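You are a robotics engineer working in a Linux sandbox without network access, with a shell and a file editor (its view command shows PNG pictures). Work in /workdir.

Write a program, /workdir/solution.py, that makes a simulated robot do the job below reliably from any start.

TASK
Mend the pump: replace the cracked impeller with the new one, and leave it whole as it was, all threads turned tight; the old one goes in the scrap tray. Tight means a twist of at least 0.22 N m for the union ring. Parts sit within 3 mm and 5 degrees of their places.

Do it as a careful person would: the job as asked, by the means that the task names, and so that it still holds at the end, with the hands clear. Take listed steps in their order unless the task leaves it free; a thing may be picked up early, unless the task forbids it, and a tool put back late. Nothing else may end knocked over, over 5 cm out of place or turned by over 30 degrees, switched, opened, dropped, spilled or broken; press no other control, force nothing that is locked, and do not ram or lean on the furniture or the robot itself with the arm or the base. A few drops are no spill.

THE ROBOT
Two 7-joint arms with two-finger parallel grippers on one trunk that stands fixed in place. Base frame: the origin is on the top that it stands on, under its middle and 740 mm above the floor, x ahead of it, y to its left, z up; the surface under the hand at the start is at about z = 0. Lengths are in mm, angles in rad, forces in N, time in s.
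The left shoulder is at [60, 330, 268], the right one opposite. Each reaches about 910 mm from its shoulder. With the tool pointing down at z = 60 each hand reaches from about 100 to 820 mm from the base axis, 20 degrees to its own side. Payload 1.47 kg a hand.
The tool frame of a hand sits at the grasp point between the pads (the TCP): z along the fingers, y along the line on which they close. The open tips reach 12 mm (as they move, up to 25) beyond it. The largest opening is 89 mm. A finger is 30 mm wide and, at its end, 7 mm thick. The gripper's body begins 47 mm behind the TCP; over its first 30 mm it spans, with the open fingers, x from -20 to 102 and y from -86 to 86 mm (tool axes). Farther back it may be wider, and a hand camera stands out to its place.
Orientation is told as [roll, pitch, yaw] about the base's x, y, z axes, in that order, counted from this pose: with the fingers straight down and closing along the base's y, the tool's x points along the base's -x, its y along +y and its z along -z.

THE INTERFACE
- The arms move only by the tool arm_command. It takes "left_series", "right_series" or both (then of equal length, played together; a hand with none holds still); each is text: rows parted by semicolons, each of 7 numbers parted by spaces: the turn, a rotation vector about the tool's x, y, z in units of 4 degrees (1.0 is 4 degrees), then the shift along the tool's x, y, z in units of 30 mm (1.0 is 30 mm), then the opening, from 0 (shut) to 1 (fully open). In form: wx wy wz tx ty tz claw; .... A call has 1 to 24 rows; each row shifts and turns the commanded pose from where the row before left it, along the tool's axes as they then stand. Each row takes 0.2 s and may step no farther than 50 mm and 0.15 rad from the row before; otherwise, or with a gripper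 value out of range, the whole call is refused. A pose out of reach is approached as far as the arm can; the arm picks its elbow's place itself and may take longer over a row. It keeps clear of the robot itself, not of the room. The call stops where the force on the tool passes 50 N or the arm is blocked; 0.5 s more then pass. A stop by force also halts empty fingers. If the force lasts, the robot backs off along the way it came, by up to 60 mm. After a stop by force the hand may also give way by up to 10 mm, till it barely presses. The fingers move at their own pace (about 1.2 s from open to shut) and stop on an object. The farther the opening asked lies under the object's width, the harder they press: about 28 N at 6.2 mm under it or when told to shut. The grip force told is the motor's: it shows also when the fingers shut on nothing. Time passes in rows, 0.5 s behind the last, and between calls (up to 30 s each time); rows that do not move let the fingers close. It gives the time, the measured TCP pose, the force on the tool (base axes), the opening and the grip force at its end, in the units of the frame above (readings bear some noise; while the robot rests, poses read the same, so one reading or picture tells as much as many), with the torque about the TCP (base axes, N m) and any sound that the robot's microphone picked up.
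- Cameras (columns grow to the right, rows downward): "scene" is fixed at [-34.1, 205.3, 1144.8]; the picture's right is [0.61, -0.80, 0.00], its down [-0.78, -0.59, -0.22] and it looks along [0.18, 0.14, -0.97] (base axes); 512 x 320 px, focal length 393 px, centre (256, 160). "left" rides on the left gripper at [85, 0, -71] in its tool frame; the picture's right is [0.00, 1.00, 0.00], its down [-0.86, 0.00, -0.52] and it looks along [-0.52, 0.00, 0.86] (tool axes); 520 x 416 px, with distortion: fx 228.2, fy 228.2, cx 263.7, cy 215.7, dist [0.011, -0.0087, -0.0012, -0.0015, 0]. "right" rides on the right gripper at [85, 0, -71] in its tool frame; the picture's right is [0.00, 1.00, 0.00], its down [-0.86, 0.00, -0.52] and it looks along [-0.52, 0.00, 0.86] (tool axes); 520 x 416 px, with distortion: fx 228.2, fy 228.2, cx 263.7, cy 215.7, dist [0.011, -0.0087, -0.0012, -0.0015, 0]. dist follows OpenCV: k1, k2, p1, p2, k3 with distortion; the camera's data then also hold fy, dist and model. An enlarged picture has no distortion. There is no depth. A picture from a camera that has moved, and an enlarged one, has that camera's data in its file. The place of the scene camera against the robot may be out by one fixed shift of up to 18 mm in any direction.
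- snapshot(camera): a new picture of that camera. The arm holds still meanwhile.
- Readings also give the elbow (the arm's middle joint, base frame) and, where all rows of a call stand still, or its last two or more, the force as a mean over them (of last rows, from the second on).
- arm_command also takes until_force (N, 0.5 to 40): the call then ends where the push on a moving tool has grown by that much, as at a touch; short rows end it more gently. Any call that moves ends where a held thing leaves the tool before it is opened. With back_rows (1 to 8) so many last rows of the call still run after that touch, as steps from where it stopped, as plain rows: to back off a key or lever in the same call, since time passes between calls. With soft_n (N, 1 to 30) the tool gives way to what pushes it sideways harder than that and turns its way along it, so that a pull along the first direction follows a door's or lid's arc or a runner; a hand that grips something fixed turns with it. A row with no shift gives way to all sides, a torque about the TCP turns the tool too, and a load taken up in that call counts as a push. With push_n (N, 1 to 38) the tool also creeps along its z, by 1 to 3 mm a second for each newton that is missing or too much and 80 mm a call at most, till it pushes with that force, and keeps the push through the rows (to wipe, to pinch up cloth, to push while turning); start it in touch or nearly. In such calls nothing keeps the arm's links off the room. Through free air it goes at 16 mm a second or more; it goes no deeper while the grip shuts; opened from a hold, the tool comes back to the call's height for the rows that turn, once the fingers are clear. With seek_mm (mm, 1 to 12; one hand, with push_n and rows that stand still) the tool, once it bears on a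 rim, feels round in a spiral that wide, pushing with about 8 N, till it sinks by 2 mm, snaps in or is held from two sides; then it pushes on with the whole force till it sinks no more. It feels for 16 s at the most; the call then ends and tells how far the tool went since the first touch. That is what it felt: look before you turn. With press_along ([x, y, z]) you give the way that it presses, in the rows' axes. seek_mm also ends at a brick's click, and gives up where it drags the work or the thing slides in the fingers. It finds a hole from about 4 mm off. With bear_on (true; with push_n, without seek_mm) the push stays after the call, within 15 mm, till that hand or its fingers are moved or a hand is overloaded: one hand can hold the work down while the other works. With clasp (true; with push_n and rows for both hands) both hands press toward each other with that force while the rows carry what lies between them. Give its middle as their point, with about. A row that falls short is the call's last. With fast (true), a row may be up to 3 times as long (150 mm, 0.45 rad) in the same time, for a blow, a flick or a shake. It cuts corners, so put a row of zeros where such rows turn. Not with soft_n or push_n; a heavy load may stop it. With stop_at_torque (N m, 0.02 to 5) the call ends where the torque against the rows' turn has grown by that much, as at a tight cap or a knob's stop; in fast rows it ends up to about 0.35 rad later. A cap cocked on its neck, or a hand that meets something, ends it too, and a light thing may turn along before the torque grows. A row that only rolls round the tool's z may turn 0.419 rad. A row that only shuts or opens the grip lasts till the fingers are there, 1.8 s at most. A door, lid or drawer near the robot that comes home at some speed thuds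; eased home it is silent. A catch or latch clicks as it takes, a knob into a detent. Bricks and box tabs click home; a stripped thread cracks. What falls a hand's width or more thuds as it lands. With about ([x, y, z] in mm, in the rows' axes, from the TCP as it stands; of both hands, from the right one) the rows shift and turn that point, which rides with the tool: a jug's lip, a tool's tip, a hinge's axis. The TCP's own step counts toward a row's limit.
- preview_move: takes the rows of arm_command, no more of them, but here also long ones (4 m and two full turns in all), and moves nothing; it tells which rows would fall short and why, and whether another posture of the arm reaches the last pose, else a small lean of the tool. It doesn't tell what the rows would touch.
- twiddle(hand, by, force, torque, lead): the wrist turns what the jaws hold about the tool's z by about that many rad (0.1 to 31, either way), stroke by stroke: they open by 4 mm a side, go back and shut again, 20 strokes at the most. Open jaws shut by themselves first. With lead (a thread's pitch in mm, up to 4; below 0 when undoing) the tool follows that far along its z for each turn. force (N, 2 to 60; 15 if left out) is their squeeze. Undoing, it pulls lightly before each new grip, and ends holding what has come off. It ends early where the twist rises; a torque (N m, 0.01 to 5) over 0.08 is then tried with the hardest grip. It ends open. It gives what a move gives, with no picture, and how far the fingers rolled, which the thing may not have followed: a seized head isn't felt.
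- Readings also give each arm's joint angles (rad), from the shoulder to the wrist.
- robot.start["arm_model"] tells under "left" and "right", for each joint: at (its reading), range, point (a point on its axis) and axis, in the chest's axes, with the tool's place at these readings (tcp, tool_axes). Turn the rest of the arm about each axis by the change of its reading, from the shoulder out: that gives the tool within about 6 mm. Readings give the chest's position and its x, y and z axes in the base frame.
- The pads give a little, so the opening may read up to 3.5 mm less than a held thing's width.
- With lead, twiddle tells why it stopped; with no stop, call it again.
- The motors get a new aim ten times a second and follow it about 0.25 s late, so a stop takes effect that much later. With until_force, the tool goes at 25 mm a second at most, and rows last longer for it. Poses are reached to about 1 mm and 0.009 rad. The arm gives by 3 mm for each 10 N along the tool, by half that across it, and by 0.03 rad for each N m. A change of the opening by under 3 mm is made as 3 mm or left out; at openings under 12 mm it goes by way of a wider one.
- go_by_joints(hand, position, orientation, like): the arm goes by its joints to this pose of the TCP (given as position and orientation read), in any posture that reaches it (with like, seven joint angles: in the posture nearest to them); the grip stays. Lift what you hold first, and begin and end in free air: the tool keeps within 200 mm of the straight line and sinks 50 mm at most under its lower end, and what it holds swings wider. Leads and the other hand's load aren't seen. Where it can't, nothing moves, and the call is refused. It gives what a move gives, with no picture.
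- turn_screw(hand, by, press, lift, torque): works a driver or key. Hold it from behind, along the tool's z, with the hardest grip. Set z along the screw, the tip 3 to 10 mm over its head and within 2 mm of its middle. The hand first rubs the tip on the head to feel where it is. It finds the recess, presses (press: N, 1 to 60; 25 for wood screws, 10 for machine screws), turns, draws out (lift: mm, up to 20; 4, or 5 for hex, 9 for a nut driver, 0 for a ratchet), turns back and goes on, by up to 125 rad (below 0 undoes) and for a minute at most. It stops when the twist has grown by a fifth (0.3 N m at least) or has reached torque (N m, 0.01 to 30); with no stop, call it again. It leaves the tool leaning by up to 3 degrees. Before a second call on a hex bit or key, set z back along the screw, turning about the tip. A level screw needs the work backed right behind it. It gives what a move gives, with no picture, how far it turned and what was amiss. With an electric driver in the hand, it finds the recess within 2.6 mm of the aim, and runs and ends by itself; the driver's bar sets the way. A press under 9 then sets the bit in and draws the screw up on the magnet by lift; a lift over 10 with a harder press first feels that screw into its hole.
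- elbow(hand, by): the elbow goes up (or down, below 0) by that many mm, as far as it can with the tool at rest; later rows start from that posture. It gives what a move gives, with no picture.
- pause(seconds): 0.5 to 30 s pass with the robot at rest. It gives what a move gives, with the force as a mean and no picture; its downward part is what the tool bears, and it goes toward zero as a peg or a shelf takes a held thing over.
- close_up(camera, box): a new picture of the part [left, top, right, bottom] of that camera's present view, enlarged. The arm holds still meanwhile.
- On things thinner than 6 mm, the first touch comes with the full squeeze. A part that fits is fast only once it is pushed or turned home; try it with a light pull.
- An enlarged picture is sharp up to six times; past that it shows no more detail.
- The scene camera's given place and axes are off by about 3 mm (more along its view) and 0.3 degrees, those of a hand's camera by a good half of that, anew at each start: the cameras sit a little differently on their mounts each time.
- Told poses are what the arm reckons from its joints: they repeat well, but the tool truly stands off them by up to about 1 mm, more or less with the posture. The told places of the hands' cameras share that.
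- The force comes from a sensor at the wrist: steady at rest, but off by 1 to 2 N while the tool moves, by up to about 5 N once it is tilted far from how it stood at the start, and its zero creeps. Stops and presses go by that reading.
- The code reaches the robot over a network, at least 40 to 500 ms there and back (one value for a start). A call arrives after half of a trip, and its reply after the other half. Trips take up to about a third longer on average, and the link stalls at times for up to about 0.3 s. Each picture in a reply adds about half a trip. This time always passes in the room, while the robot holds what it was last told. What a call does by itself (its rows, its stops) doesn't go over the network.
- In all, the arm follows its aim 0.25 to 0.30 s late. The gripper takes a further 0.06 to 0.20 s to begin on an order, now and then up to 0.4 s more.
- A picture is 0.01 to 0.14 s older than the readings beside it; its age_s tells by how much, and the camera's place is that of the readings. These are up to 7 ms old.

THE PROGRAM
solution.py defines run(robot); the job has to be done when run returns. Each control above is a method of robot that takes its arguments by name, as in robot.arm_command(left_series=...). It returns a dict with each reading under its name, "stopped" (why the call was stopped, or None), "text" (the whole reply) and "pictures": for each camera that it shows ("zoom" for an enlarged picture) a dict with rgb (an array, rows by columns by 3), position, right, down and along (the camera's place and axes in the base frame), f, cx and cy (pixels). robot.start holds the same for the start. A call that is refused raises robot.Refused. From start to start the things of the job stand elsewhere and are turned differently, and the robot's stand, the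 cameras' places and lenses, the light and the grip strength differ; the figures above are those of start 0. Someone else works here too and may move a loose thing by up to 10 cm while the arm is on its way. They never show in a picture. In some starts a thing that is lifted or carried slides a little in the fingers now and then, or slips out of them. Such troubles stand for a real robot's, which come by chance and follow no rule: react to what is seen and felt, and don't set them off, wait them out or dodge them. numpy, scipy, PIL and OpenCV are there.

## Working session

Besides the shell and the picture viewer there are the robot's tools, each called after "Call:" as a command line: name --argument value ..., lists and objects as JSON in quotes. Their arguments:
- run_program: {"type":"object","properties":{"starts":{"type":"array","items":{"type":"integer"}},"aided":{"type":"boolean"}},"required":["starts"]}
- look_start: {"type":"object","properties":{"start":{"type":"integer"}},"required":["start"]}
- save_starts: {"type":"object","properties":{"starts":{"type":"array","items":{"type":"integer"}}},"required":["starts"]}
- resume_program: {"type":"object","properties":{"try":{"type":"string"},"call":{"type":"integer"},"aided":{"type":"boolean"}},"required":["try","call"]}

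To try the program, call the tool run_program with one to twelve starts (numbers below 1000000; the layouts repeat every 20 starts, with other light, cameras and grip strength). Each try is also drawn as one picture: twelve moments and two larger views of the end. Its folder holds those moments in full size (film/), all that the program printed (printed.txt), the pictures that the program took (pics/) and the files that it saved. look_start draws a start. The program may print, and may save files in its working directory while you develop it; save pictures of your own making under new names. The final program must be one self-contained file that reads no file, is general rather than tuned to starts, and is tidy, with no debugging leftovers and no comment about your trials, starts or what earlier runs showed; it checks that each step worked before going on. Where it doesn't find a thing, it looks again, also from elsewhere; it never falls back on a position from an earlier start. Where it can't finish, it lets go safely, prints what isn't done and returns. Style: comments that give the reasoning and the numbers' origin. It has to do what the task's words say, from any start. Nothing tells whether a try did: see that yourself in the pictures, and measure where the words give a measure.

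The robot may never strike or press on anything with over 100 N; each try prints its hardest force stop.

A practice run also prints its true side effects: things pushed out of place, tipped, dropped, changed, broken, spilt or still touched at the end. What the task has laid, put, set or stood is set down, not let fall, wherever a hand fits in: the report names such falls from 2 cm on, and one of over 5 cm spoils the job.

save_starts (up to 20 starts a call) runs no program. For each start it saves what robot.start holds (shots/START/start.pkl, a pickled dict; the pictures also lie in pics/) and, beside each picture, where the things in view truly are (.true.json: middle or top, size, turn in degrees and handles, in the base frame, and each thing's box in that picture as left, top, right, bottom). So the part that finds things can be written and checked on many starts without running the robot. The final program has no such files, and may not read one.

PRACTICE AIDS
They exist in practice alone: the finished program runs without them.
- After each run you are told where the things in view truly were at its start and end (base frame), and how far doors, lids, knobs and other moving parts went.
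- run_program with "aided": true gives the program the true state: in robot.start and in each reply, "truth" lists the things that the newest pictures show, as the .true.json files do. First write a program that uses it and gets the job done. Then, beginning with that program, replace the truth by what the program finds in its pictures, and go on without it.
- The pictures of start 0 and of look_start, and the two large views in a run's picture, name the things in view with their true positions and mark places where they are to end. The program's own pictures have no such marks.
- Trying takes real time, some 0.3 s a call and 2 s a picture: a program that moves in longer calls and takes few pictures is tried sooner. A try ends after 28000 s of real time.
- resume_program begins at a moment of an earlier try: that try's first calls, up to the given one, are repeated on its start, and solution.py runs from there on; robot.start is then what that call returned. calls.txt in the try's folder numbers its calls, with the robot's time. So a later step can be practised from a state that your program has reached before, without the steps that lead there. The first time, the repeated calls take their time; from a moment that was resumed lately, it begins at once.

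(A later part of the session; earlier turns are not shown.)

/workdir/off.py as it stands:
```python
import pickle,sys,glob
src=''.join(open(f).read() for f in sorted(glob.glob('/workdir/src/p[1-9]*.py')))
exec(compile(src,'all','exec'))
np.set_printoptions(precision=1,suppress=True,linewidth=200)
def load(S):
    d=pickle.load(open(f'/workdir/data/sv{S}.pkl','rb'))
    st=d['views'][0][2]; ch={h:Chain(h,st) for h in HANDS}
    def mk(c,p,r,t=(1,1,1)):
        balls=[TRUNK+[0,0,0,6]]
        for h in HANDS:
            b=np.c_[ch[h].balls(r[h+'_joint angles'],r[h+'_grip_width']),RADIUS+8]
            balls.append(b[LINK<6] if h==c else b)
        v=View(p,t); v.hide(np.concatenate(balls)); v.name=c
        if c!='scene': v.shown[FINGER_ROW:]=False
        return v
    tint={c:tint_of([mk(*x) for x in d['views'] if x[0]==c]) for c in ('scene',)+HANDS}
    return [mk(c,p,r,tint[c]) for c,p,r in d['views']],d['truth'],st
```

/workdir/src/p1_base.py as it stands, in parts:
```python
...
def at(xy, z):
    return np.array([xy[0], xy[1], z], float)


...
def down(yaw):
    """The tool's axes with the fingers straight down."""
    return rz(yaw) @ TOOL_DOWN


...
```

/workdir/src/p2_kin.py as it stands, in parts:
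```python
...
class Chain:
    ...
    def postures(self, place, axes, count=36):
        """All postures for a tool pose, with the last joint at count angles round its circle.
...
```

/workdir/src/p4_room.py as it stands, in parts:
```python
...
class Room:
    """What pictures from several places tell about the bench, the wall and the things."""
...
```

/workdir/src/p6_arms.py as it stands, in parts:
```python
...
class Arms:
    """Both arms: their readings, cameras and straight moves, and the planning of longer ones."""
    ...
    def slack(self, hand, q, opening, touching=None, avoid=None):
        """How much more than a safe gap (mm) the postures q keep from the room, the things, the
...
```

```bash
cd /workdir && grep -E "undo|  >" runs/014_start4/log.txt | tr -s ' ' | cut -c1-150 | tail -12; grep -E "undo" runs/014_start5/log.txt | wc -l;  grep -v -E "undo|screw|visit|refused" runs/014_start5/log.txt | tr -s ' ' | cut -c1-150 | tail -9; sed -n '95,125p' runs/014_start3/calls.txt | cut -c1-260 | tail -18 | head -6
cat > t_fam.py <<'E'
from off import *
def note(*a): pass
def watch(*a): pass
np.set_printoptions(precision=2)
class Fake:
    def __init__(s,st): s.start=st
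V,T,st=load(3); R=Room(V); A=Arms(Fake(st)); A.room=R
for r in (130,150,180,200,230,260,280):
  for z in (63,):
    xy=np.array([55,330+r]); ch=A.chain['left']
    q=np.concatenate([ch.postures(at(xy,z),down(y),60) for y in np.arange(24)*np.pi/12])
    for name,m in (('normal',q[:,5]>0),('flip',q[:,5]<0)):
        if m.any():
            s=A.slack('left',q[m],34,xy); i=s.argmax(); print(r,z,name,round(s[i]),q[m][i],np.array(A.gaps)[:,i].round())
E
python t_fam.py
```

```text
 64 122 undo 2.50 [260. 299.93] [259.5 299.6 133.3] [16.9 23.2 0.3] [ 0.16 -0.45 -0.02] False
 68 131 undo 2.75 [260. 299.93] [258.7 299.6 132.8] [17.2 23.6 -0.1] [ 0.37 -0.26 0.01] False
 72 140 undo 3.00 [260. 299.93] [259. 299.9 132.3] [14.8 21.9 0. ] [ 0.47 -0.35 0.03] False
 76 148 undo 3.25 [260. 299.93] [261.7 300.4 133.3] [18.4 26.3 -1.4] [ 0.27 -0.37 -0.08] False
 81 158 undo 3.50 [260. 299.93] [260.3 300.1 134.4] [0.2 0.1 0.4] [ 0.05 -0.01 0. ] False
 86 169 undo 3.75 [260. 299.93] [260.4 300.1 134. ] [0.3 0.6 0.8] [-0.01 0. 0.01] False
 91 179 undo 4.00 [260. 299.93] [260.3 300.1 135. ] [ 0.4 -0.2 0.2] [0.05 0.04 0.03] False
 96 189 undo 4.25 [260. 299.93] [260.5 300.3 134.3] [0.2 0. 0.1] [-0.02 0.01 -0.01] False
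101 199 undo 4.50 [260. 299.93] [260.5 300.3 133.9] [4.2 7.6 0. ] [-0.19 0.11 -0.04] False
106 209 undo 4.75 [260. 299.93] [259.9 300.3 135.3] [-0.1 1.3 -0.1] [-0.09 -0.03 0.03] False
111 220 undo 5.00 [260. 299.93] [260.2 300.2 134.9] [ 0.9 3.4 -0.1] [-0.61 -0.12 -0.03] False
116 230 undo 5.25 [260. 299.93] [260. 300.1 134.3] [-0.1 0.4 0.2] [-0.06 0.05 0. ] False
13
 82 178 set down union ring [ 0.3 -0.4 0.1] [0.2 0.1 0.6]
 90 194 pull [339.7 100.5 164.8] [-0.2 0. -0.2] None
 91 198 pull [340.3 100. 189.9] [-0.4 -0.2 -0.5] None
 93 199 in hand cover [ 5.67 -5.05 12.83] 0.76 true (array([ 0.11, -0.74, 0.9 ]), 0) k04h
 96 205 spot [175. 10.] 1.00 1.00 true (array([0.87, 0.39, 0.7 ]), 0)
 98 216 set down cover [ 0.3 -0.6 0.5] [-0.4 0. 0.4]
109 237 pull [339.5 100.7 137.4] [ 4.1 -2.6 -11.8] None
110 240 pull [340.1 100.8 167. ] [-0.2 -0.1 -0.4] None
112 241 in hand cracked impeller [-6.11 3.01 41.72] 0.83 true (array([-0.32, -0.51, 0.7 ]), 3) k05h
95 176.8 s go_by_joints
96 176.9 s snapshot
97 183.4 s arm_command
98 186.6 s arm_command
99 187.9 s arm_command
100 190.2 s arm_command
130 63 flip 17 [-1.1  -0.34 -0.38  2.91  2.91 -0.56 -2.57] [ 62. 578. 214.  17.  17. 236.]
150 63 flip 35 [ 0.73  0.31 -2.51  2.86 -2.8  -0.56  2.36] [ 62. 591. 191.  35.  39. 231.]
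180 63 normal -2 [-0.7  -1.87 -1.36  3.11 -1.37  1.88  2.67] [ 62. 595. 122.  32.  -2. 256.]
180 63 flip 62 [-0.29 -0.37 -1.06  2.79  2.57 -0.62 -2.67] [ 62. 573. 194.  64.  63. 224.]
200 63 normal 13 [ 0.52  1.89 -1.76  3.04  1.42  1.9   0.89] [ 62. 366. 180.  54.  13. 249.]
200 63 flip 62 [-0.12 -0.36 -1.24  2.72  2.55 -0.63  1.52] [ 62. 574. 190.  67.  76. 217.]
230 63 normal 31 [ 0.43  1.59 -1.78  2.94  1.37  1.63  0.89] [ 62. 360. 184.  81.  31. 239.]
230 63 flip 62 [ 0.14 -0.51 -1.44  2.65  2.34 -0.74  1.2 ] [ 62. 573. 184.  65.  90. 210.]
260 63 normal 52 [-0.33 -1.69 -1.39  2.84 -1.43  1.74 -2.46] [ 62. 618. 165.  96.  52. 229.]
260 63 flip 62 [ 0.35 -0.37 -1.73  2.51  2.54 -0.67  1.73] [ 62. 576. 183. 144.  92. 196.]
280 63 normal 62 [-0.26 -1.61 -1.4   2.77 -1.42  1.66 -1.41] [ 62. 622. 170. 131.  65. 222.]
280 63 flip 62 [-0.56  0.35 -1.22  2.42 -2.6  -0.67  0.16] [ 62. 577. 211. 143.  79. 187.]
```

```bash
cd /workdir && ls && wc -l src/*.py && cat build.py && cat src/p1_base.py src/p2_kin.py
```

```text
build.py
data
kin0.py
kin1.py
lg.py
lib0.py
mont.py
off.py
pics
runs
shots
solution.py
src
start0
stats.py
stats2.py
summ.py
t_fam.py
t_fit.py
t_kin.py
t_map.py
t_plan.py
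t_prof.py
t_room.py
v_sv.py
   36 src/debug.py
   74 src/p1_base.py
  102 src/p2_kin.py
   83 src/p3_view.py
  131 src/p4_room.py
   77 src/p5_parts.py
  260 src/p6_arms.py
  396 src/p7_job.py
 1159 total
import glob,sys
final='final' in sys.argv
src=''.join(open(f).read() for f in sorted(glob.glob('/workdir/src/p[1-9]*.py')))
if final: src=''.join(l for l in src.splitlines(True) if not l.rstrip().endswith('#D'))
else: src+=open('/workdir/src/debug.py').read()
compile(src,'solution.py','exec'); open('/workdir/solution.py','w').write(src); print(len(src.splitlines()),'lines')
"""Mend the pump: take off the union ring and the cover, swap the cracked impeller for
the new one, put the old one in the scrap tray, and close the pump tight again.

Lengths are in mm, angles in rad, forces in N; places are in the robot's base frame.
"""
import itertools
import math

import cv2
import numpy as np
from scipy import ndimage, optimize
from scipy.spatial.distance import cdist
from scipy.spatial.transform import Rotation

HANDS = ('left', 'right')
UP = np.array([0.0, 0.0, 1.0])
TOOL_DOWN = np.diag([-1.0, 1.0, -1.0])      # the tool's axes at orientation [0, 0, 0]


class Trouble(Exception):
    """A step has failed in a way that the step itself cannot put right."""


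class Lost(Exception):
    """The part in the hand has slipped out of it."""


def other(hand):
    return HANDS[1 - HANDS.index(hand)]


def wrap(angle):
    return (angle + np.pi) % (2 * np.pi) - np.pi


def unit(v):
    return v / np.linalg.norm(v)


def at(xy, z):
    return np.array([xy[0], xy[1], z], float)


def apart(a, b):
    """Distance of two places as seen from above."""
    return math.hypot(a[0] - b[0], a[1] - b[1])


def rz(a):
    c, s = np.cos(a), np.sin(a)
    o = np.zeros_like(c)
    return np.stack([c, -s, o, s, c, o, o, o, o + 1], -1).reshape(np.shape(a) + (3, 3))


def ry(a):
    c, s = np.cos(a), np.sin(a)
    o = np.zeros_like(c)
    return np.stack([c, o, s, o, o + 1, o, -s, o, c], -1).reshape(np.shape(a) + (3, 3))


def down(yaw):
    """The tool's axes with the fingers straight down."""
    return rz(yaw) @ TOOL_DOWN


def yaw_of(axes):
    return math.atan2(-axes[0, 1], axes[1, 1])


def circle(n):
    a = np.arange(n) * 2 * np.pi / n
    return np.stack([np.cos(a), np.sin(a)], -1)


# ------------------------------------------------------------------ the robot's shape

# Link vectors of the arm at zero joint angles, from robot.start["arm_model"]. The left
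# arm is the mirror image of the right one.
UPPER_ARM = np.array([52.5, 0.0, 293.0])
FOREARM = np.array([-77.5, 0.0, 342.5])
WRIST = np.array([-76.0, 0.0, 246.8])

# The links as balls, fitted to pictures of the arm: link, x, y, z, radius. Link 7 is the
# hand, in the tool's axes; its last six balls are the fingers, here shut.
BALLS = np.array([
    (0, 0, 0, -250, 63), (0, 0, 0, -185, 52), (0, 0, 0, -120, 52), (0, -75, 0, -230, 32),
    (1, 0, 0, -60, 54), (1, 0, -5, 0, 58),
    (2, 0, 72, 0, 58), (2, 0, 66, 60, 56), (2, 0, 40, 120, 58), (2, 0, 0, 175, 54),
    (3, 20, 0, 240, 56), (3, 52, 0, 293, 52),
    (4, 0, -72, 0, 50), (4, -40, -82, 55, 44), (4, -75, -66, 105, 46), (4, -77, -5, 105, 52),
    (4, -77, 0, 160, 46),
    (5, 0, 0, -135, 44), (5, 0, -45, -90, 36), (5, 0, -70, -45, 34), (5, 0, -60, 0, 40),
    (6, 0, 0, 0, 46), (6, -76, 0, -10, 46), (6, -76, 0, 40, 45), (6, -76, 0, 90, 42),
    (7, 0, 0, -115, 42), (7, 0, 26, -78, 33), (7, 0, -26, -78, 33),
    (7, 55, 0, -98, 18), (7, 86, 0, -74, 23),
    (7, 0, 30, -52, 22), (7, 0, -30, -52, 22), (7, 0, 12, -22, 17), (7, 0, -12, -22, 17),
    (7, 0, 3, 6, 15), (7, 0, -3, 6, 15)], float)
LINK = BALLS[:, 0].astype(int)
RADIUS = BALLS[:, 4]
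FINGERS = np.arange(len(BALLS)) >= len(BALLS) - 6
COLUMN = LINK <= 1                          # the part of an arm that cannot be moved aside
# The trunk: a foot with a plate on it, and a mast that leans back and bears a box.
TRUNK = np.array([(0, 0, 15, 54), (0, 0, 65, 42), (55, 0, 95, 30), (0, 0, 95, 32), (-80, 0, 100, 38),
                  (-140, 0, 830, 110)] + [(-0.24 * h, 0, 100 + h, 22) for h in range(30, 680, 35)], float)


class Chain:
    """Kinematics of one arm, for many postures at once."""

    def __init__(self, hand, start):
        model = start['arm_model'][hand]
        self.shoulder = np.array(start['chest position']) + model['point'][0]
        self.range = np.array(model['range'])
        self.side = 1 if hand == 'left' else -1
        self.signs = np.array([-self.side, 1] * 3 + [-self.side])

    def frames(self, q):
        """Axes (..., 8, 3, 3) and origins (..., 8, 3) of the links; the last is the tool."""
        q = np.asarray(q) * self.signs + [0, 0, 0, 0, 0, 0, np.pi]
        axes = [np.broadcast_to(np.eye(3), q.shape[:-1] + (3, 3))]
        for i in range(7):
            axes.append(axes[-1] @ (ry if i % 2 else rz)(q[..., i]))
        elbow = self.shoulder + axes[3] @ UPPER_ARM
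        wrist = elbow + axes[4] @ FOREARM
        origins = [np.broadcast_to(self.shoulder, elbow.shape)] * 4 + [elbow, wrist, wrist, wrist + axes[6] @ WRIST]
        return np.stack(axes, -3), np.stack(origins, -2)

    def tool(self, q):
        axes, origins = self.frames(q)
        return origins[..., 7, :], axes[..., 7, :, :]

    def balls(self, q, opening):
        local = BALLS[:, 1:4] * [1, -self.side, 1]
        spread = np.array([0.38, 0.38, 0.5, 0.5, 0.5, 0.5]) * opening
        local[FINGERS, 1] += np.sign(local[FINGERS, 1]) * spread
        axes, origins = self.frames(q)
        return origins[..., LINK, :] + np.einsum('...bij,bj->...bi', axes[..., LINK, :, :], local)

    def postures(self, place, axes, count=36):
        """All postures for a tool pose, with the last joint at count angles round its circle.
        That angle fixes the wrist's centre, hence the elbow's bend; the rest has four branches."""
        q7 = wrap((np.arange(count) + 0.5) * 2 * np.pi / count)
        r6 = axes @ rz(-q7 - np.pi)
        back = np.einsum('nji,nj->ni', r6, self.shoulder - (place - r6 @ WRIST))
        a, b = np.linalg.norm(UPPER_ARM), np.linalg.norm(FOREARM)
        with np.errstate(invalid='ignore', divide='ignore'):
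            q4 = (np.arccos(((back ** 2).sum(1) - a * a - b * b) / (2 * a * b))
                  + math.atan2(UPPER_ARM[0], UPPER_ARM[2]) - math.atan2(FOREARM[0], FOREARM[2]))
            v = -(ry(-q4) @ UPPER_ARM + FOREARM)
            first = np.arcsin(-back[:, 1] / v[:, 0])
            found = []
            for q5 in (first, np.pi - first):
                q6 = np.arctan2(v[:, 0] * np.cos(q5), v[:, 2]) - np.arctan2(back[:, 0], back[:, 2])
                r3 = r6 @ ry(-q6) @ rz(-q5) @ ry(-q4)
                for s in (1, -1):
                    found.append(np.stack([np.arctan2(s * r3[:, 1, 2], s * r3[:, 0, 2]), s * np.arccos(r3[:, 2, 2]),
                                           np.arctan2(s * r3[:, 2, 1], -s * r3[:, 2, 0]), q4, q5, q6, q7], -1))
            q = wrap(np.concatenate(found)) * self.signs
            return q[((q > self.range[:, 0]) & (q < self.range[:, 1])).all(1)]

    def follow(self, q, shift=(0, 0, 0), turn=(0, 0, 0), steps=5):
        """The postures (..., steps, 7) that arm_command goes through for a straight move: it
        takes the smallest joint motion, so even a plain roll of the tool swings the elbow."""
        q, way = np.array(q, float), []
        twist = np.concatenate([np.divide(shift, 1000), turn]) / (3 * steps)
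        for i in range(3 * steps):
            axes, origins = self.frames(q)
            pivots = np.stack([axes[..., j + 1, :, 1 if j % 2 else 2] * self.signs[j] for j in range(7)], -2)
            rates = np.concatenate([np.cross(pivots, origins[..., 7:, :] - origins[..., 1:, :]) / 1000, pivots], -1)
            normal = np.swapaxes(rates, -1, -2) @ rates + 1e-5 * np.eye(6)
            q = q + (rates @ (np.linalg.inv(normal) @ twist)[..., None])[..., 0]
            if i % 3 == 2:
                way.append(q)
        return np.stack(way, -2)
```

```bash
cd /workdir && cat src/p3_view.py src/p4_room.py
```

```text
# ------------------------------------------------------------------ pictures

# A hand's camera in the tool's axes: its place, and the (x, z) of its view and its picture's down.
CAMERA, CAMERA_ALONG, CAMERA_DOWN = np.array([85, 0, -71]), np.array([-0.52, 0.86]), np.array([-0.86, -0.52])
FINGER_ROW = 245            # in a hand's picture the fingers lie below this row
# Measured after white balance: hue and its spread in degrees, least and most saturation.
COLOURS = {'green': (122, 32, 0.17, 1), 'brass': (34, 13, 0.53, 1), 'blue': (213, 20, 0.25, 1),
           'red': (2, 9, 0.3, 1), 'brick': (18, 10, 0.28, 0.7), 'pale': (0, 180, 0, 0.22)}


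class View:
    """A picture with its camera, white-balanced and sorted by colour."""

    def __init__(self, picture, tint=(1, 1, 1)):
        self.eye = np.array(picture['position'], float)
        self.axes = np.array([picture[k] for k in ('right', 'down', 'along')], float)
        self.f, self.centre = picture['f'], np.array([picture['cx'], picture['cy']])
        rgb = np.asarray(picture['rgb'], np.float32)
        if 'dist' in picture:
            lens = np.array([[self.f, 0, self.centre[0]], [0, self.f, self.centre[1]], [0, 0, 1]])
            rgb = cv2.undistort(rgb, lens, np.array(picture['dist']))
        self.rgb = rgb / np.float32(tint)
        self.hue, self.sat, self.light = cv2.split(cv2.cvtColor(cv2.GaussianBlur(self.rgb, (0, 0), 0.7), cv2.COLOR_RGB2HSV))
        self.shown = np.pad(np.ones(np.subtract(self.hue.shape, 6), bool), 3)     # pixels that count

    def hide(self, balls):
        """Leave out the pixels that these balls (x, y, z, radius) cover."""
        hidden = np.zeros(self.shown.shape, np.uint8)
        for ball in balls:
            reach = np.linalg.norm(ball[:3] - self.eye)
            if reach > 1.05 * ball[3]:
                way = (ball[:3] - self.eye) / reach
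                across = unit(np.cross(way, self.axes[0] + 0.1 * self.axes[1]))
                rim = circle(14) @ [across, np.cross(way, across)] * ball[3] * reach / math.sqrt(reach ** 2 - ball[3] ** 2)
                uv, depth = self.pixels(ball[:3] + rim)
                if (depth > 0.1 * reach).all():
                    cv2.fillConvexPoly(hidden, np.int32(uv), 1)
        self.shown &= hidden == 0

    def pixels(self, points):
        local = (np.asarray(points) - self.eye) @ self.axes.T
        return self.centre + self.f * local[..., :2] / np.maximum(local[..., 2:], 1), local[..., 2]

    def point(self, uv, z):
        """The place at height z that a pixel shows."""
        uv = np.asarray(uv, float)
        ray = np.concatenate([(uv - self.centre) / self.f, np.ones(uv.shape[:-1] + (1,))], -1) @ self.axes
        return self.eye + ray * (z - self.eye[2]) / ray[..., 2:]

    def sample(self, image, points):
        """The image's values at these places, and whether the view shows each of them."""
        uv, depth = self.pixels(points)
        u, v = np.moveaxis(np.rint(uv).astype(int), -1, 0)
        height, width = self.shown.shape
        u, v = u.clip(0, width - 1), v.clip(0, height - 1)
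        return image[v, u], self.shown[v, u] & (depth > 20)

    def colour(self, name):
        """Where the picture has the colour of a thing."""
        hue, spread, least, most = COLOURS[name]
        return ((abs((self.hue - hue + 180) % 360 - 180) <= spread) & (self.sat >= least) & (self.sat <= most)
                & (self.light > 28))

    def bare(self, most=0.13):
        """Where the picture shows the dark grey bench. The floor is warmer (saturation over 0.07),
        but so is the bench where the wall throws light on it."""
        smooth = cv2.blur(self.rgb, (3, 3))
        return (np.ptp(smooth, axis=2) < np.minimum(most * self.light, 10)) & (self.light < 135) & (self.light > 25)

    def white(self, size):
        """Where the picture shows pale spots, under size pixels wide, that outshine their surroundings."""
        ground = cv2.morphologyEx(self.light, cv2.MORPH_OPEN, np.ones((size, size)))
        return self.colour('pale') & (self.light > 1.3 * ground + 8) & (ground < 135)


def tint_of(views):
    """A camera's colour cast: the colour that it gives to the grey bench in front of the robot."""
    spots = np.stack(np.meshgrid(np.arange(100, 400, 8), np.arange(-300, 300, 8), [0]), -1).reshape(-1, 3)
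    colours = np.concatenate([rgb[shown] for rgb, shown in (v.sample(v.rgb, spots) for v in views)])
    colours = colours[(colours.mean(1) < 140) & (colours.mean(1) > 25)]
    return np.median(colours / colours[:, 1:2], 0) if len(colours) > 50 else np.ones(3)


# ------------------------------------------------------------------ the room

CELL = 5
PLAN = np.stack(np.meshgrid(np.arange(-450, 950, CELL), np.arange(-1050, 1050, CELL), [0], indexing='ij'), -1)[:, :, 0]
BLOCK_HEIGHT = 280          # nothing on the bench is higher than the standing leaflet


def cell(xy):
    index = np.rint((np.asarray(xy)[..., :2] - PLAN[0, 0, :2]) / CELL).astype(int)
    return index[..., 0].clip(0, PLAN.shape[0] - 1), index[..., 1].clip(0, PLAN.shape[1] - 1)


def near(xy, radius):
    return np.hypot(PLAN[..., 0] - xy[0], PLAN[..., 1] - xy[1]) < radius


def patches(discs):
    return np.any([near(xy, radius) for xy, radius in discs], 0)


def blobs(mask):
    """The connected parts of a mask, largest first."""
    labels, count = ndimage.label(mask)
    sizes = np.bincount(labels.ravel(), minlength=count + 1)[1:]
    return (labels == i + 1 for i in np.argsort(-sizes))


def votes(views, masks, points):
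    """How many of the views show each place in their mask, and how many show it at all."""
    samples = [view.sample(mask, points) for view, mask in zip(views, masks)]
    return sum(value & shown for value, shown in samples) * 1.0, sum(shown for _, shown in samples) * 1.0


def share(views, masks, z):
    """For each cell, the share of the views that see their mask at height z above it."""
    hits, shown = votes(views, masks, PLAN + z * UP)
    return hits / (shown + 0.5)


class Room:
    """What pictures from several places tell about the bench, the wall and the things."""

    def __init__(self, views):
        self.views = views
        grey, self.seen = votes(views, [view.bare(0.055) for view in views], PLAN)
        core = next(blobs(ndimage.binary_opening(grey > 0.45 * self.seen, iterations=8)), None)
        if core is None:
            raise Trouble('the bench is not in view')
        # The bench is the rectangle round the grey area that has most of that area's rim on its sides.
        ways = circle(360).reshape(4, 90, 2)
        rim = ways @ PLAN[core & ~ndimage.binary_erosion(core)][:, :2].T
        best = (rim > rim.max(2, keepdims=True) - 10).sum((0, 2)).argmax()
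        ways, edges = ways[:, best], rim[:, best].max(1)
        inside = edges - PLAN[..., :2] @ ways.T
        # The bench stands with a long side at the wall: the one with more brick and less floor beyond it.
        brick = share(views, [view.colour('brick') for view in views], 0) > 0.3
        floor = share(views, [view.colour('pale') & (view.light > 70) for view in views], 0) > 0.3
        long_sides = (0, 2) if edges[0] + edges[2] < edges[1] + edges[3] else (1, 3)
        bands = [(inside[..., i] < -10) & (inside[..., i] > -150) & (np.delete(inside, i, -1).min(-1) > 0) for i in long_sides]
        walled = [(3 * brick[band].sum() - floor[band].sum()) / ((self.seen[band] > 0).sum() + 200) for band in bands]
        back = long_sides[np.argmax(walled)]
        # No floor shows on that side, so there the wider test tells how far the bench goes.
        self.bare_masks = [view.bare() for view in views]
        bare = (votes(views, self.bare_masks, PLAN)[0] > 0.2 * self.seen) & (np.delete(inside, back, -1).min(-1) > 0)
        self.bare = next(blobs(ndimage.binary_opening(bare, iterations=4)))
        self.wall = ways[back], np.percentile(PLAN[self.bare][:, :2] @ ways[back], 99.7)
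        inside[..., back] += self.wall[1] - edges[back]
        self.margin = inside.min(-1)
        self.covered, self.field = np.zeros_like(core), None

    def peaks(self, score, least):
        score, found = score * (self.margin > 10), []
        while score.max() > least and len(found) < 3:
            found.append(PLAN.reshape(-1, 3)[score.argmax(), :2] * 1.0)
            score[near(found[-1], 60)] = 0
        return found

    def pumps(self):
        """Likely places of the pump: brass over a green ring over a blue motor. The leaflet has
        drawings of it, but these do not line up in views from different places."""
        def mean_share(name, z, radius):
            return ndimage.uniform_filter(share(self.views, [v.colour(name) for v in self.views], z), 2 * radius // CELL + 1)
        return self.peaks(mean_share('green', 116, 25) * mean_share('brass', 142, 8) * (0.2 + mean_share('blue', 45, 30)), 0.01)

    def tray(self, views):
        """The middle of the red tray (130 x 90 mm), if most of it is in view."""
        blob = next(blobs((share(views, [v.colour('red') for v in views], 14) > 0.4) & (self.margin > 0)), None)
        if blob is not None and blob.sum() * CELL ** 2 > 0.5 * 130 * 90:
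            middle, sides, _ = cv2.minAreaRect(np.float32(PLAN[blob][:, :2]))
            if min(sides) > 65 and 100 < max(sides) < 190:
                return np.array(middle)

    def sightings(self, part, views, taken):
        """Likely places of a loose part: a spot of its colour, with bare bench round it, outside
        the taken (place, radius) patches."""
        masks = [v.white(int(60 * v.f / v.eye[2]) | 1) if part.colour == 'white' else part.likeness(v) > 0.7 for v in views]
        spot = ndimage.gaussian_filter(share(views, masks, 0.55 * part.height), 0.45 * part.radius / CELL)
        allowed = ~ndimage.binary_dilation(self.covered, iterations=4) & ~patches(taken) & (self.margin > 25)
        return self.peaks(spot * ndimage.uniform_filter(1.0 * (self.bare | (self.seen == 0)), 21) * allowed, 0.08)

    def map_obstacles(self, pump, known):
        """A large patch that covers the bench, outside the known (place, radius) patches, is an obstacle
        as high as no view looks through it. Hidden cells are taken to be like the nearest seen one."""
        pump = np.array([1e4, 1e4]) if pump is None else pump
        for view in self.views:
            view.hide([(*pump, z, radius) for z, radius in ((30, 48), (70, 48), (110, 42), (150, 24))])
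        self.seen = votes(self.views, self.bare_masks, PLAN)[1]
        rest = (self.margin > 0) & ~patches(known)
        covered = ndimage.binary_opening(rest & (self.seen > 0) & ~self.bare & (self.margin > 15), iterations=3)
        covered = np.any([blob for blob in blobs(covered) if blob.sum() * CELL ** 2 > 8000] + [covered & False], 0)
        nearest = ndimage.distance_transform_edt(~covered & ~self.bare, return_distances=False, return_indices=True)
        self.covered = covered[tuple(nearest)] & rest
        through = [ndimage.binary_erosion(mask & self.bare[cell(v.point(np.dstack(np.indices(mask.shape)[::-1]), 0))], iterations=2)
                   for v, mask in zip(self.views, self.bare_masks)]
        levels, coarse = np.arange(0, 420, 2 * CELL), self.covered[::2, ::2]
        solid = np.zeros(coarse.shape + levels.shape, bool)
        columns = PLAN[::2, ::2][coarse][:, None] + levels[:, None] * UP
        # The leaflet faces the pump and leans back by 0.5 mm for each mm of height, which no view from its front shows.
        leaning = np.linalg.norm(columns[..., :2] - pump, axis=-1) > 85 + 0.4 * levels
        solid[coarse] = (votes(self.views, through, columns)[0].cumsum(1) == 0) & (levels <= BLOCK_HEIGHT) & leaning
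        self.field = ndimage.distance_transform_edt(~solid) * 2 * CELL if solid.any() else None

    def distance(self, points):
        """From points to the wall or the nearest obstacle."""
        gap = self.wall[1] - points[..., :2] @ self.wall[0]
        if self.field is not None:
            index = np.moveaxis((points - PLAN[0, 0]) / (2 * CELL), -1, 0)
            gap = np.minimum(gap, ndimage.map_coordinates(self.field, index, order=1, mode='nearest'))
        return gap
```

```bash
cd /workdir && cat src/p5_parts.py src/p6_arms.py
```

```text
# ------------------------------------------------------------------ the parts

class Part:
    """A loose part. All are round: outline lists the coloured pieces as (radius, height) pairs,
    counted from the part's foot, as measured in close pictures."""

    def __init__(self, name, colour, outline, width, grip, seat, hole=0):
        self.name, self.colour, self.outline, self.hole = name, colour, outline, hole
        self.width = width      # where the fingers take it
        self.grip = grip        # the TCP's height over its foot when they do
        self.seat = seat        # its foot's height in the whole pump
        self.radius, self.height = np.concatenate(outline).max(0)
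        self.opening = width + (15 if hole else 20)
        self.place = None       # where it was last seen on the bench
        self.posture = None     # the arm's posture when it was set down there

    def likeness(self, view):
        """How far each pixel has the part's colour, from 0 to 1."""
        red, green, blue = cv2.split(cv2.GaussianBlur(view.rgb, (0, 0), 0.7))
        if self.colour == 'green':
            return np.clip(((green - np.maximum(red, blue)) / (view.light + 10) - 0.03) / 0.08, 0, 1)
        if self.colour == 'brass':
            return np.clip(((red - blue) / (view.light + 10) - 0.2) / 0.2, 0, 1) * (abs(view.hue - 32) < 18)
        bench = np.median(view.light[view.shown & (view.sat < 0.15)])
        return np.clip((view.light / bench - 1.1) / 0.25, 0, 1) * (view.sat < 0.27)

    def silhouette(self, view, foot, axis=UP):
        across = unit(np.cross(axis, [0.6, 0.8, 0] if abs(axis[2]) > 0.5 else UP))
        rim = circle(40) @ [across, np.cross(axis, across)]
        mask = np.zeros(view.shown.shape, np.uint8)

        def fill(piece, value):
            uv = view.pixels(np.concatenate([foot + z * axis + r * rim for r, z in piece]))[0]
            cv2.fillConvexPoly(mask, cv2.convexHull(np.int32(uv.clip(-2000, 2000) * 16)), value, cv2.LINE_AA, 4)
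        for piece in self.outline:
            fill(piece, 255)
        if self.hole:
            fill([(self.hole, self.height)], 0)
        return mask * np.float32(1 / 255)

    def fit(self, view, pose, guesses):
        """Fit the numbers of pose(numbers) -> (foot, axis) to a picture. Gives them and the overlap
        of model and picture there (1 is perfect)."""
        likeness = self.likeness(view) * view.shown
        gain = 2 * likeness - 1
        if self.colour == 'white':
            # In shade, white is hardly lighter than the bench, so the outline's edges count most:
            # the sum of a field's divergence over the silhouette is its flux through the outline.
            rows, columns = np.gradient(np.log(cv2.GaussianBlur(view.light, (0, 0), 1.0) + 10))
            size = np.hypot(rows, columns) + 0.03
            gain = likeness - 0.3 - 25 * (np.gradient(rows / size, axis=0) + np.gradient(columns / size, axis=1))
        gain = np.float32(gain * view.shown)

        def loss(numbers):
            return -np.vdot(self.silhouette(view, *pose(numbers)), gain)
        best = np.array(min(guesses, key=loss), float)
        for step in (4, 1):
            simplex = best + step * np.vstack([0 * best, np.eye(len(best))])
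            best = optimize.minimize(loss, best, method='Nelder-Mead',
                                     options={'initial_simplex': simplex, 'xatol': 0.05, 'fatol': 50}).x
        mask = self.silhouette(view, *pose(best)) * view.shown
        reach = int(8 * view.f / np.linalg.norm(pose(best)[0] - view.eye)) + 1
        around = cv2.dilate(mask, np.ones((2 * reach + 1,) * 2))
        return best, np.minimum(mask, likeness).sum() / (np.maximum(mask, likeness * around).sum() + 1)


def new_parts():
    impeller = [[(16, 21.3), (16, 23.8)], [(7, 23), (7, 47), (6, 48)]]
    cover = [[(23.5, 5), (23.5, 8.5)], [(15.5, 8), (11, 24)], [(7.4, 24), (7.4, 50), (6, 54)]]
    # Shut fingertips reach 25 mm past the TCP (21 on the ring): grip keeps them 2 to 3 mm above the
    # bench, the cover's cone and the impeller's vanes.
    return (Part('union ring', 'green', [[(29, 0), (29, 17), (28, 18)]], 58, 24, 102, hole=16),
            Part('cover', 'brass', cover, 14.7, 53, 106),
            Part('cracked impeller', 'brass', impeller, 14, 59, 78),
            Part('new impeller', 'white', impeller, 14, 59, 78))


# ------------------------------------------------------------------ moving and looking

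OPENING = 89                # the jaws' largest opening
CARRY = 205                 # TCP height for travel: whatever is held then clears the pump by 20 mm


def ball_gap(points, radii, balls):
    """The least gap between each set of balls (..., n, 3) and fixed ones (x, y, z, radius)."""
    gaps = (cdist(points.reshape(-1, 3), balls[:, :3]) - balls[:, 3]).min(1)
    return (gaps.reshape(points.shape[:-1]) - radii).min(-1)


def between(a, b, count):
    return a[..., None, :] + (b - a)[..., None, :] * np.linspace(0, 1, count)[:, None]


class Arms:
    """Both arms: their readings, cameras and straight moves, and the planning of longer ones."""

    def __init__(self, robot):
        self.robot, self.state = robot, robot.start
        self.chain = {hand: Chain(hand, robot.start) for hand in HANDS}
        self.claw = {hand: min(1.0, self.read(hand, 'grip_width') / OPENING) for hand in HANDS}
        self.held = dict.fromkeys(HANDS)
        self.tint = dict.fromkeys(HANDS + ('scene',), (1, 1, 1))
        self.random = np.random.default_rng(0)
        self.room = None
        self.things = lambda: []        # upright cylinders on the bench: (place, radius, height)

    def call(self, control, **arguments):
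        reply = getattr(self.robot, control)(**arguments)
        if 'left_position' in reply:
            self.state = reply
        watch(self, control, arguments, reply)  #D
        return reply

    def read(self, hand, what):
        return np.array(self.state[f'{hand}_{what}'], float)

    def place(self, hand):
        return self.read(hand, 'position')

    def axes(self, hand):
        return Rotation.from_euler('xyz', self.read(hand, 'orientation')).as_matrix() @ TOOL_DOWN

    def joints(self, hand):
        return self.read(hand, 'joint angles')

    def balls(self, hand):
        return np.column_stack([self.chain[hand].balls(self.joints(hand), self.read(hand, 'grip_width')), RADIUS])

    # ---- pictures

    def robot_balls(self, camera):
        """The parts of the robot that a camera may have in view, a little enlarged."""
        balls = [self.balls(hand)[LINK < (6 if hand == camera else 8)] for hand in HANDS]
        return np.concatenate(balls + [TRUNK]) + [0, 0, 0, 8]

    def view(self, camera, picture, balls):
        view = View(picture, self.tint[camera])
        view.hide(balls)
        if camera in HANDS:
            view.shown[FINGER_ROW:] = False
        return view

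    def shot(self, camera):
        return camera, self.call('snapshot', camera=camera)['pictures'][camera], self.robot_balls(camera)

    def look(self, camera):
        return self.view(*self.shot(camera))

    def panorama(self, hand):
        """Shots a quarter turn apart. Only the last joint turns, so the arm stays where it is."""
        shots, first = [], self.joints(hand)
        for angle in sorted(wrap(first[6] + np.pi / 2 * np.arange(1, 4)).clip(-2.9, 2.9), key=lambda a: abs(a - first[6])):
            path = [self.joints(hand), np.append(first[:6], angle)]
            if self.room and self.slack(hand, between(*path, 30), OPENING, avoid=self.balls(other(hand))).min() < 0:
                continue
            if self.travel(hand, path):
                shots.append(self.shot(hand))
        return shots

    def zoom(self, hand, point, half):
        """An enlarged picture of what lies within half mm of a point."""
        lens = self.robot.start['pictures'][hand]
        height, width = np.shape(lens['rgb'])[:2]
        x, y, z = self.axes(hand).T @ (point - self.place(hand)) - CAMERA
        depth = CAMERA_ALONG @ (x, z)
        middle = np.array([lens['cx'], lens['cy']]) + lens['f'] * np.array([y, CAMERA_DOWN @ (x, z)]) / depth
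        size = np.array([1.25, 1]) * np.clip(half * lens['f'] / depth, 36, height / 2 - 1)
        middle = middle.clip(size, [width, height] - size)
        box = [int(v) for v in (*(middle - size), *(middle + size))]
        return View(self.call('close_up', camera=hand, box=box)['pictures']['zoom'], self.tint[hand])

    # ---- straight moves

    def shift(self, hand, by=(0, 0, 0), turn=(0, 0, 0), step=25, spin=0.14, **stops):
        """Shift the tool (base axes) and turn it (its own axes) in even rows of at most step mm
        and spin rad. Gives the reason if the move was stopped."""
        by, turn, axes = np.array(by, float), np.array(turn, float), self.axes(hand)
        count = max(1, math.ceil(np.linalg.norm(by) / step), math.ceil(np.linalg.norm(turn) / spin))
        rows = [' '.join(f'{v:.5f}' for v in (*np.degrees(turn) / 4 / count,
                                              *Rotation.from_rotvec(-turn * i / count).apply(axes.T @ by) / 30 / count,
                                              self.claw[hand])) for i in range(count)]
        for first in range(0, count, 24):
            reply = self.call('arm_command', **{f'{hand}_series': '; '.join(rows[first:first + 24])}, **stops)
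            if reply['stopped']:
                return reply['stopped']

    def move(self, hand, place, axes=None, **how):
        """Go straight to a pose, upright unless axes are given. Meant to begin in free air, where
        the measured pose is the commanded one."""
        axes = down(yaw_of(self.axes(hand))) if axes is None else axes
        return self.shift(hand, place - self.place(hand), Rotation.from_matrix(self.axes(hand).T @ axes).as_rotvec(), **how)

    def settle(self, hand, place, axes=None):
        """Go to a pose in free air and take out what the first move has missed."""
        for _ in range(3):
            if self.move(hand, place, axes) or np.linalg.norm(self.place(hand) - place) < 0.35:
                return

    def rise(self, hand, height=CARRY, **how):
        if self.place(hand)[2] < height - 3:
            return self.shift(hand, (height - self.place(hand)[2]) * UP, **how)

    def jaws(self, hand, opening):
        """Set the opening and give the width that the jaws come to."""
        self.claw[hand] = float(np.clip(opening / OPENING, 0, 1))
        self.shift(hand)
        return float(self.read(hand, 'grip_width'))

    # ---- planning

    def slack(self, hand, q, opening, touching=None, avoid=None):
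        """How much more than a safe gap (mm) the postures q keep from the room, the things, the
        trunk, the other arm's column, the balls in avoid, the arm itself and its joints' limits.
        A thing at the place touching is what the hand works on, and does not count."""
        chain, part = self.chain[hand], self.held[hand]
        balls = chain.balls(q, opening)
        points, radii = balls[..., ~COLUMN, :], RADIUS[~COLUMN]
        gaps = [(points[..., 2] - radii + 30 * FINGERS[~COLUMN]).min(-1) - 10]
        if part and touching is None:
            place, axes = chain.tool(q)
            load = place + axes[..., 2] * (part.grip - part.radius)
            points, radii = np.concatenate([points, load[..., None, :]], -2), np.append(radii, part.radius + 3)
        fixed = np.concatenate([TRUNK, self.balls(other(hand))[COLUMN]] + ([] if avoid is None else [avoid]))
        own = np.linalg.norm(balls[..., LINK >= 6, None, :] - balls[..., None, LINK <= 2, :], axis=-1)
        gaps += [(self.room.distance(points) - radii).min(-1) - 12,
                 ball_gap(points, radii, fixed) - 10,
                 (own - RADIUS[LINK >= 6, None] - RADIUS[LINK <= 2]).min((-1, -2)) - 8,
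                 200 * (np.minimum(q - chain.range[:, 0], chain.range[:, 1] - q).min(-1) - 0.06),
                 100 * (q[..., 3] - 0.55)]           # the elbow is straight at 0.4 rad
        for xy, radius, height in self.things():
            if touching is None or apart(xy, touching) > 20:
                out = np.hypot(points[..., 0] - xy[0], points[..., 1] - xy[1]) - radius
                gaps.append((np.hypot(out.clip(0), (points[..., 2] - height).clip(0)) - radii).min(-1) - 3)
        self.gaps = gaps  #D
        return np.min(gaps, 0)

    def options(self, hand, xy, low, opening, roll=0, like=None):
        """Ways to work at a place, best first: (slack, postures from the travel height straight down
        to low and on through a turn by roll). With like, postures near that one are preferred."""
        chain = self.chain[hand]
        q = np.concatenate([chain.postures(at(xy, low), down(yaw), 30) for yaw in np.arange(24) * np.pi / 12])
        if len(q) == 0:
            return []
        usual, weight = (self.joints(hand), 0.25) if like is None else (like, 3)

        def cost(slack, q):
            return 3 * np.exp(-np.maximum(slack, -60) / 15) + weight * np.linalg.norm((q - usual) * [1, 1, 1, 1, 1, 1, 0.6], axis=-1)
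        q = q[np.argsort(cost(self.slack(hand, q, opening, xy), q))[:400 if roll else 120]]
        lift = max(0, CARRY - low) * UP
        sweeps = [chain.follow(q, lift, steps=4)[:, ::-1], q[:, None]]
        if roll:
            sweeps.append(chain.follow(q, turn=roll * UP))
            sweeps.append(chain.follow(sweeps[-1][:, -1], lift, steps=2))
        sweeps = np.concatenate(sweeps, 1)
        slack = self.slack(hand, sweeps, opening, xy).min(1)
        return [(slack[i], sweeps[i]) for i in np.argsort(cost(slack, q))[:40] if slack[i] > -8]

    def path(self, hand, goal, avoid=None):
        """Postures to pass through, on straight lines in joint space, or None."""
        start, opening = self.joints(hand), self.read(hand, 'grip_width')
        need = min(4, self.slack(hand, np.array([start, goal]), opening, avoid=avoid).min() - 2)
        count = 8 + int(12 * abs(goal - start).max())
        if self.slack(hand, between(start, goal, count), opening, avoid=avoid).min() > need:
            return [start, goal]
        for spread in (0.15, 0.3, 0.5, 0.8, 1.1):
            vias = start + (goal - start) * self.random.uniform(0.2, 0.8, (150, 1)) + self.random.normal(0, spread, (150, 7))
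            vias = vias[self.slack(hand, vias, opening, avoid=avoid) > need + 10][:40]
            if len(vias):
                legs = np.concatenate([between(start, vias, count), between(vias, goal, count)], 1)
                length = np.linalg.norm(vias - start, axis=1) + np.linalg.norm(vias - goal, axis=1)
                clear = self.slack(hand, legs, opening, avoid=avoid).min(1) > need
                if clear.any():
                    return [start, vias[clear][length[clear].argmin()], goal]

    def travel(self, hand, path):
        """Follow a path in pieces short enough that go_by_joints has no other way to take."""
        for a, b in zip(path, path[1:]):
            for q in between(a, b, 1 + math.ceil((abs(b - a) * [1, 1, 1, 1, 1, 1, 0.45]).max() / 0.8 + 1e-6))[1:]:
                place, axes = self.chain[hand].tool(q)
                try:
                    reply = self.call('go_by_joints', hand=hand, position=place.tolist(), like=q.tolist(),
                                      orientation=Rotation.from_matrix(axes @ TOOL_DOWN).as_euler('xyz').tolist())
                except self.robot.Refused as error:
                    note('refused', error)  #D
                    return False
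                if reply['stopped'] or abs(self.joints(hand) - q).max() > 0.3:
                    note('travel ended', reply['stopped'], self.joints(hand) - q)  #D
                    return False
        return True

    def make_way(self, hand, swept):
        """See that this idle arm is clear of the balls that the other is going to sweep."""
        chain, now = self.chain[hand], self.joints(hand)

        def gap(q):
            return ball_gap(chain.balls(q, OPENING)[..., ~COLUMN, :], RADIUS[~COLUMN], swept)
        if gap(now) > 25:
            return True
        # Postures with the arm in an upright plane and the fingers down.
        q = np.array([(turn, lean, 0, bend, 0, np.pi - bend - lean, now[6]) for turn in np.arange(-3, 3.1, 0.25)
                      for lean in (-0.9, -0.6, -0.3, 0, 0.3, 0.6) for bend in (1.1, 1.4, 1.7, 2.0, 2.3)])
        q = q[chain.tool(q)[0][:, 2] > 300]
        avoid = self.balls(other(hand))
        slack, gaps = self.slack(hand, q, OPENING, avoid=avoid), gap(q)
        cost = 3 * np.exp(-slack.clip(-60) / 20) + 6 * np.exp(-gaps / 60) + 0.4 * np.linalg.norm(q - now, axis=1)
        for i in [i for i in np.argsort(cost) if slack[i] > -8 and gaps[i] > 12][:6]:
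            path = self.path(hand, q[i], avoid)
            note('make way', hand, q[i], slack[i], gaps[i], path and len(path))  #D
            if path and self.travel(hand, path):
                return True
        return gap(self.joints(hand)) > 10

    def visit(self, hand, xy, low, opening, roll=0, like=None):
        """Bring a hand to the travel height over xy, ready to go down to low. Gives the posture that
        it will have down there."""
        for each in HANDS:
            self.rise(each)
        options = self.options(hand, xy, low, opening, roll, like)
        for slack, sweep in options[:3] + options[3::6]:
            path = self.path(hand, sweep[0])
            note('visit', hand, xy, 'slack', slack, sweep[4], path and len(path))  #D
            if path:
                postures = np.concatenate([between(a, b, 14) for a, b in zip(path, path[1:])] + [sweep])
                balls = self.chain[hand].balls(postures, OPENING)
                swept = np.column_stack([balls.reshape(-1, 3), np.tile(RADIUS + 20 * FINGERS, len(postures))])
                if self.make_way(other(hand), swept) and self.travel(hand, path):
                    return sweep[4]
                self.check_grip(hand)
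        raise Trouble(f'the {hand} hand finds no way to ({xy[0]:.0f}, {xy[1]:.0f})')

    def check_grip(self, hand):
        part = self.held[hand]
        if part and self.read(hand, 'grip_width') < part.width - 6:
            self.held[hand] = None
            raise Lost(part)
```

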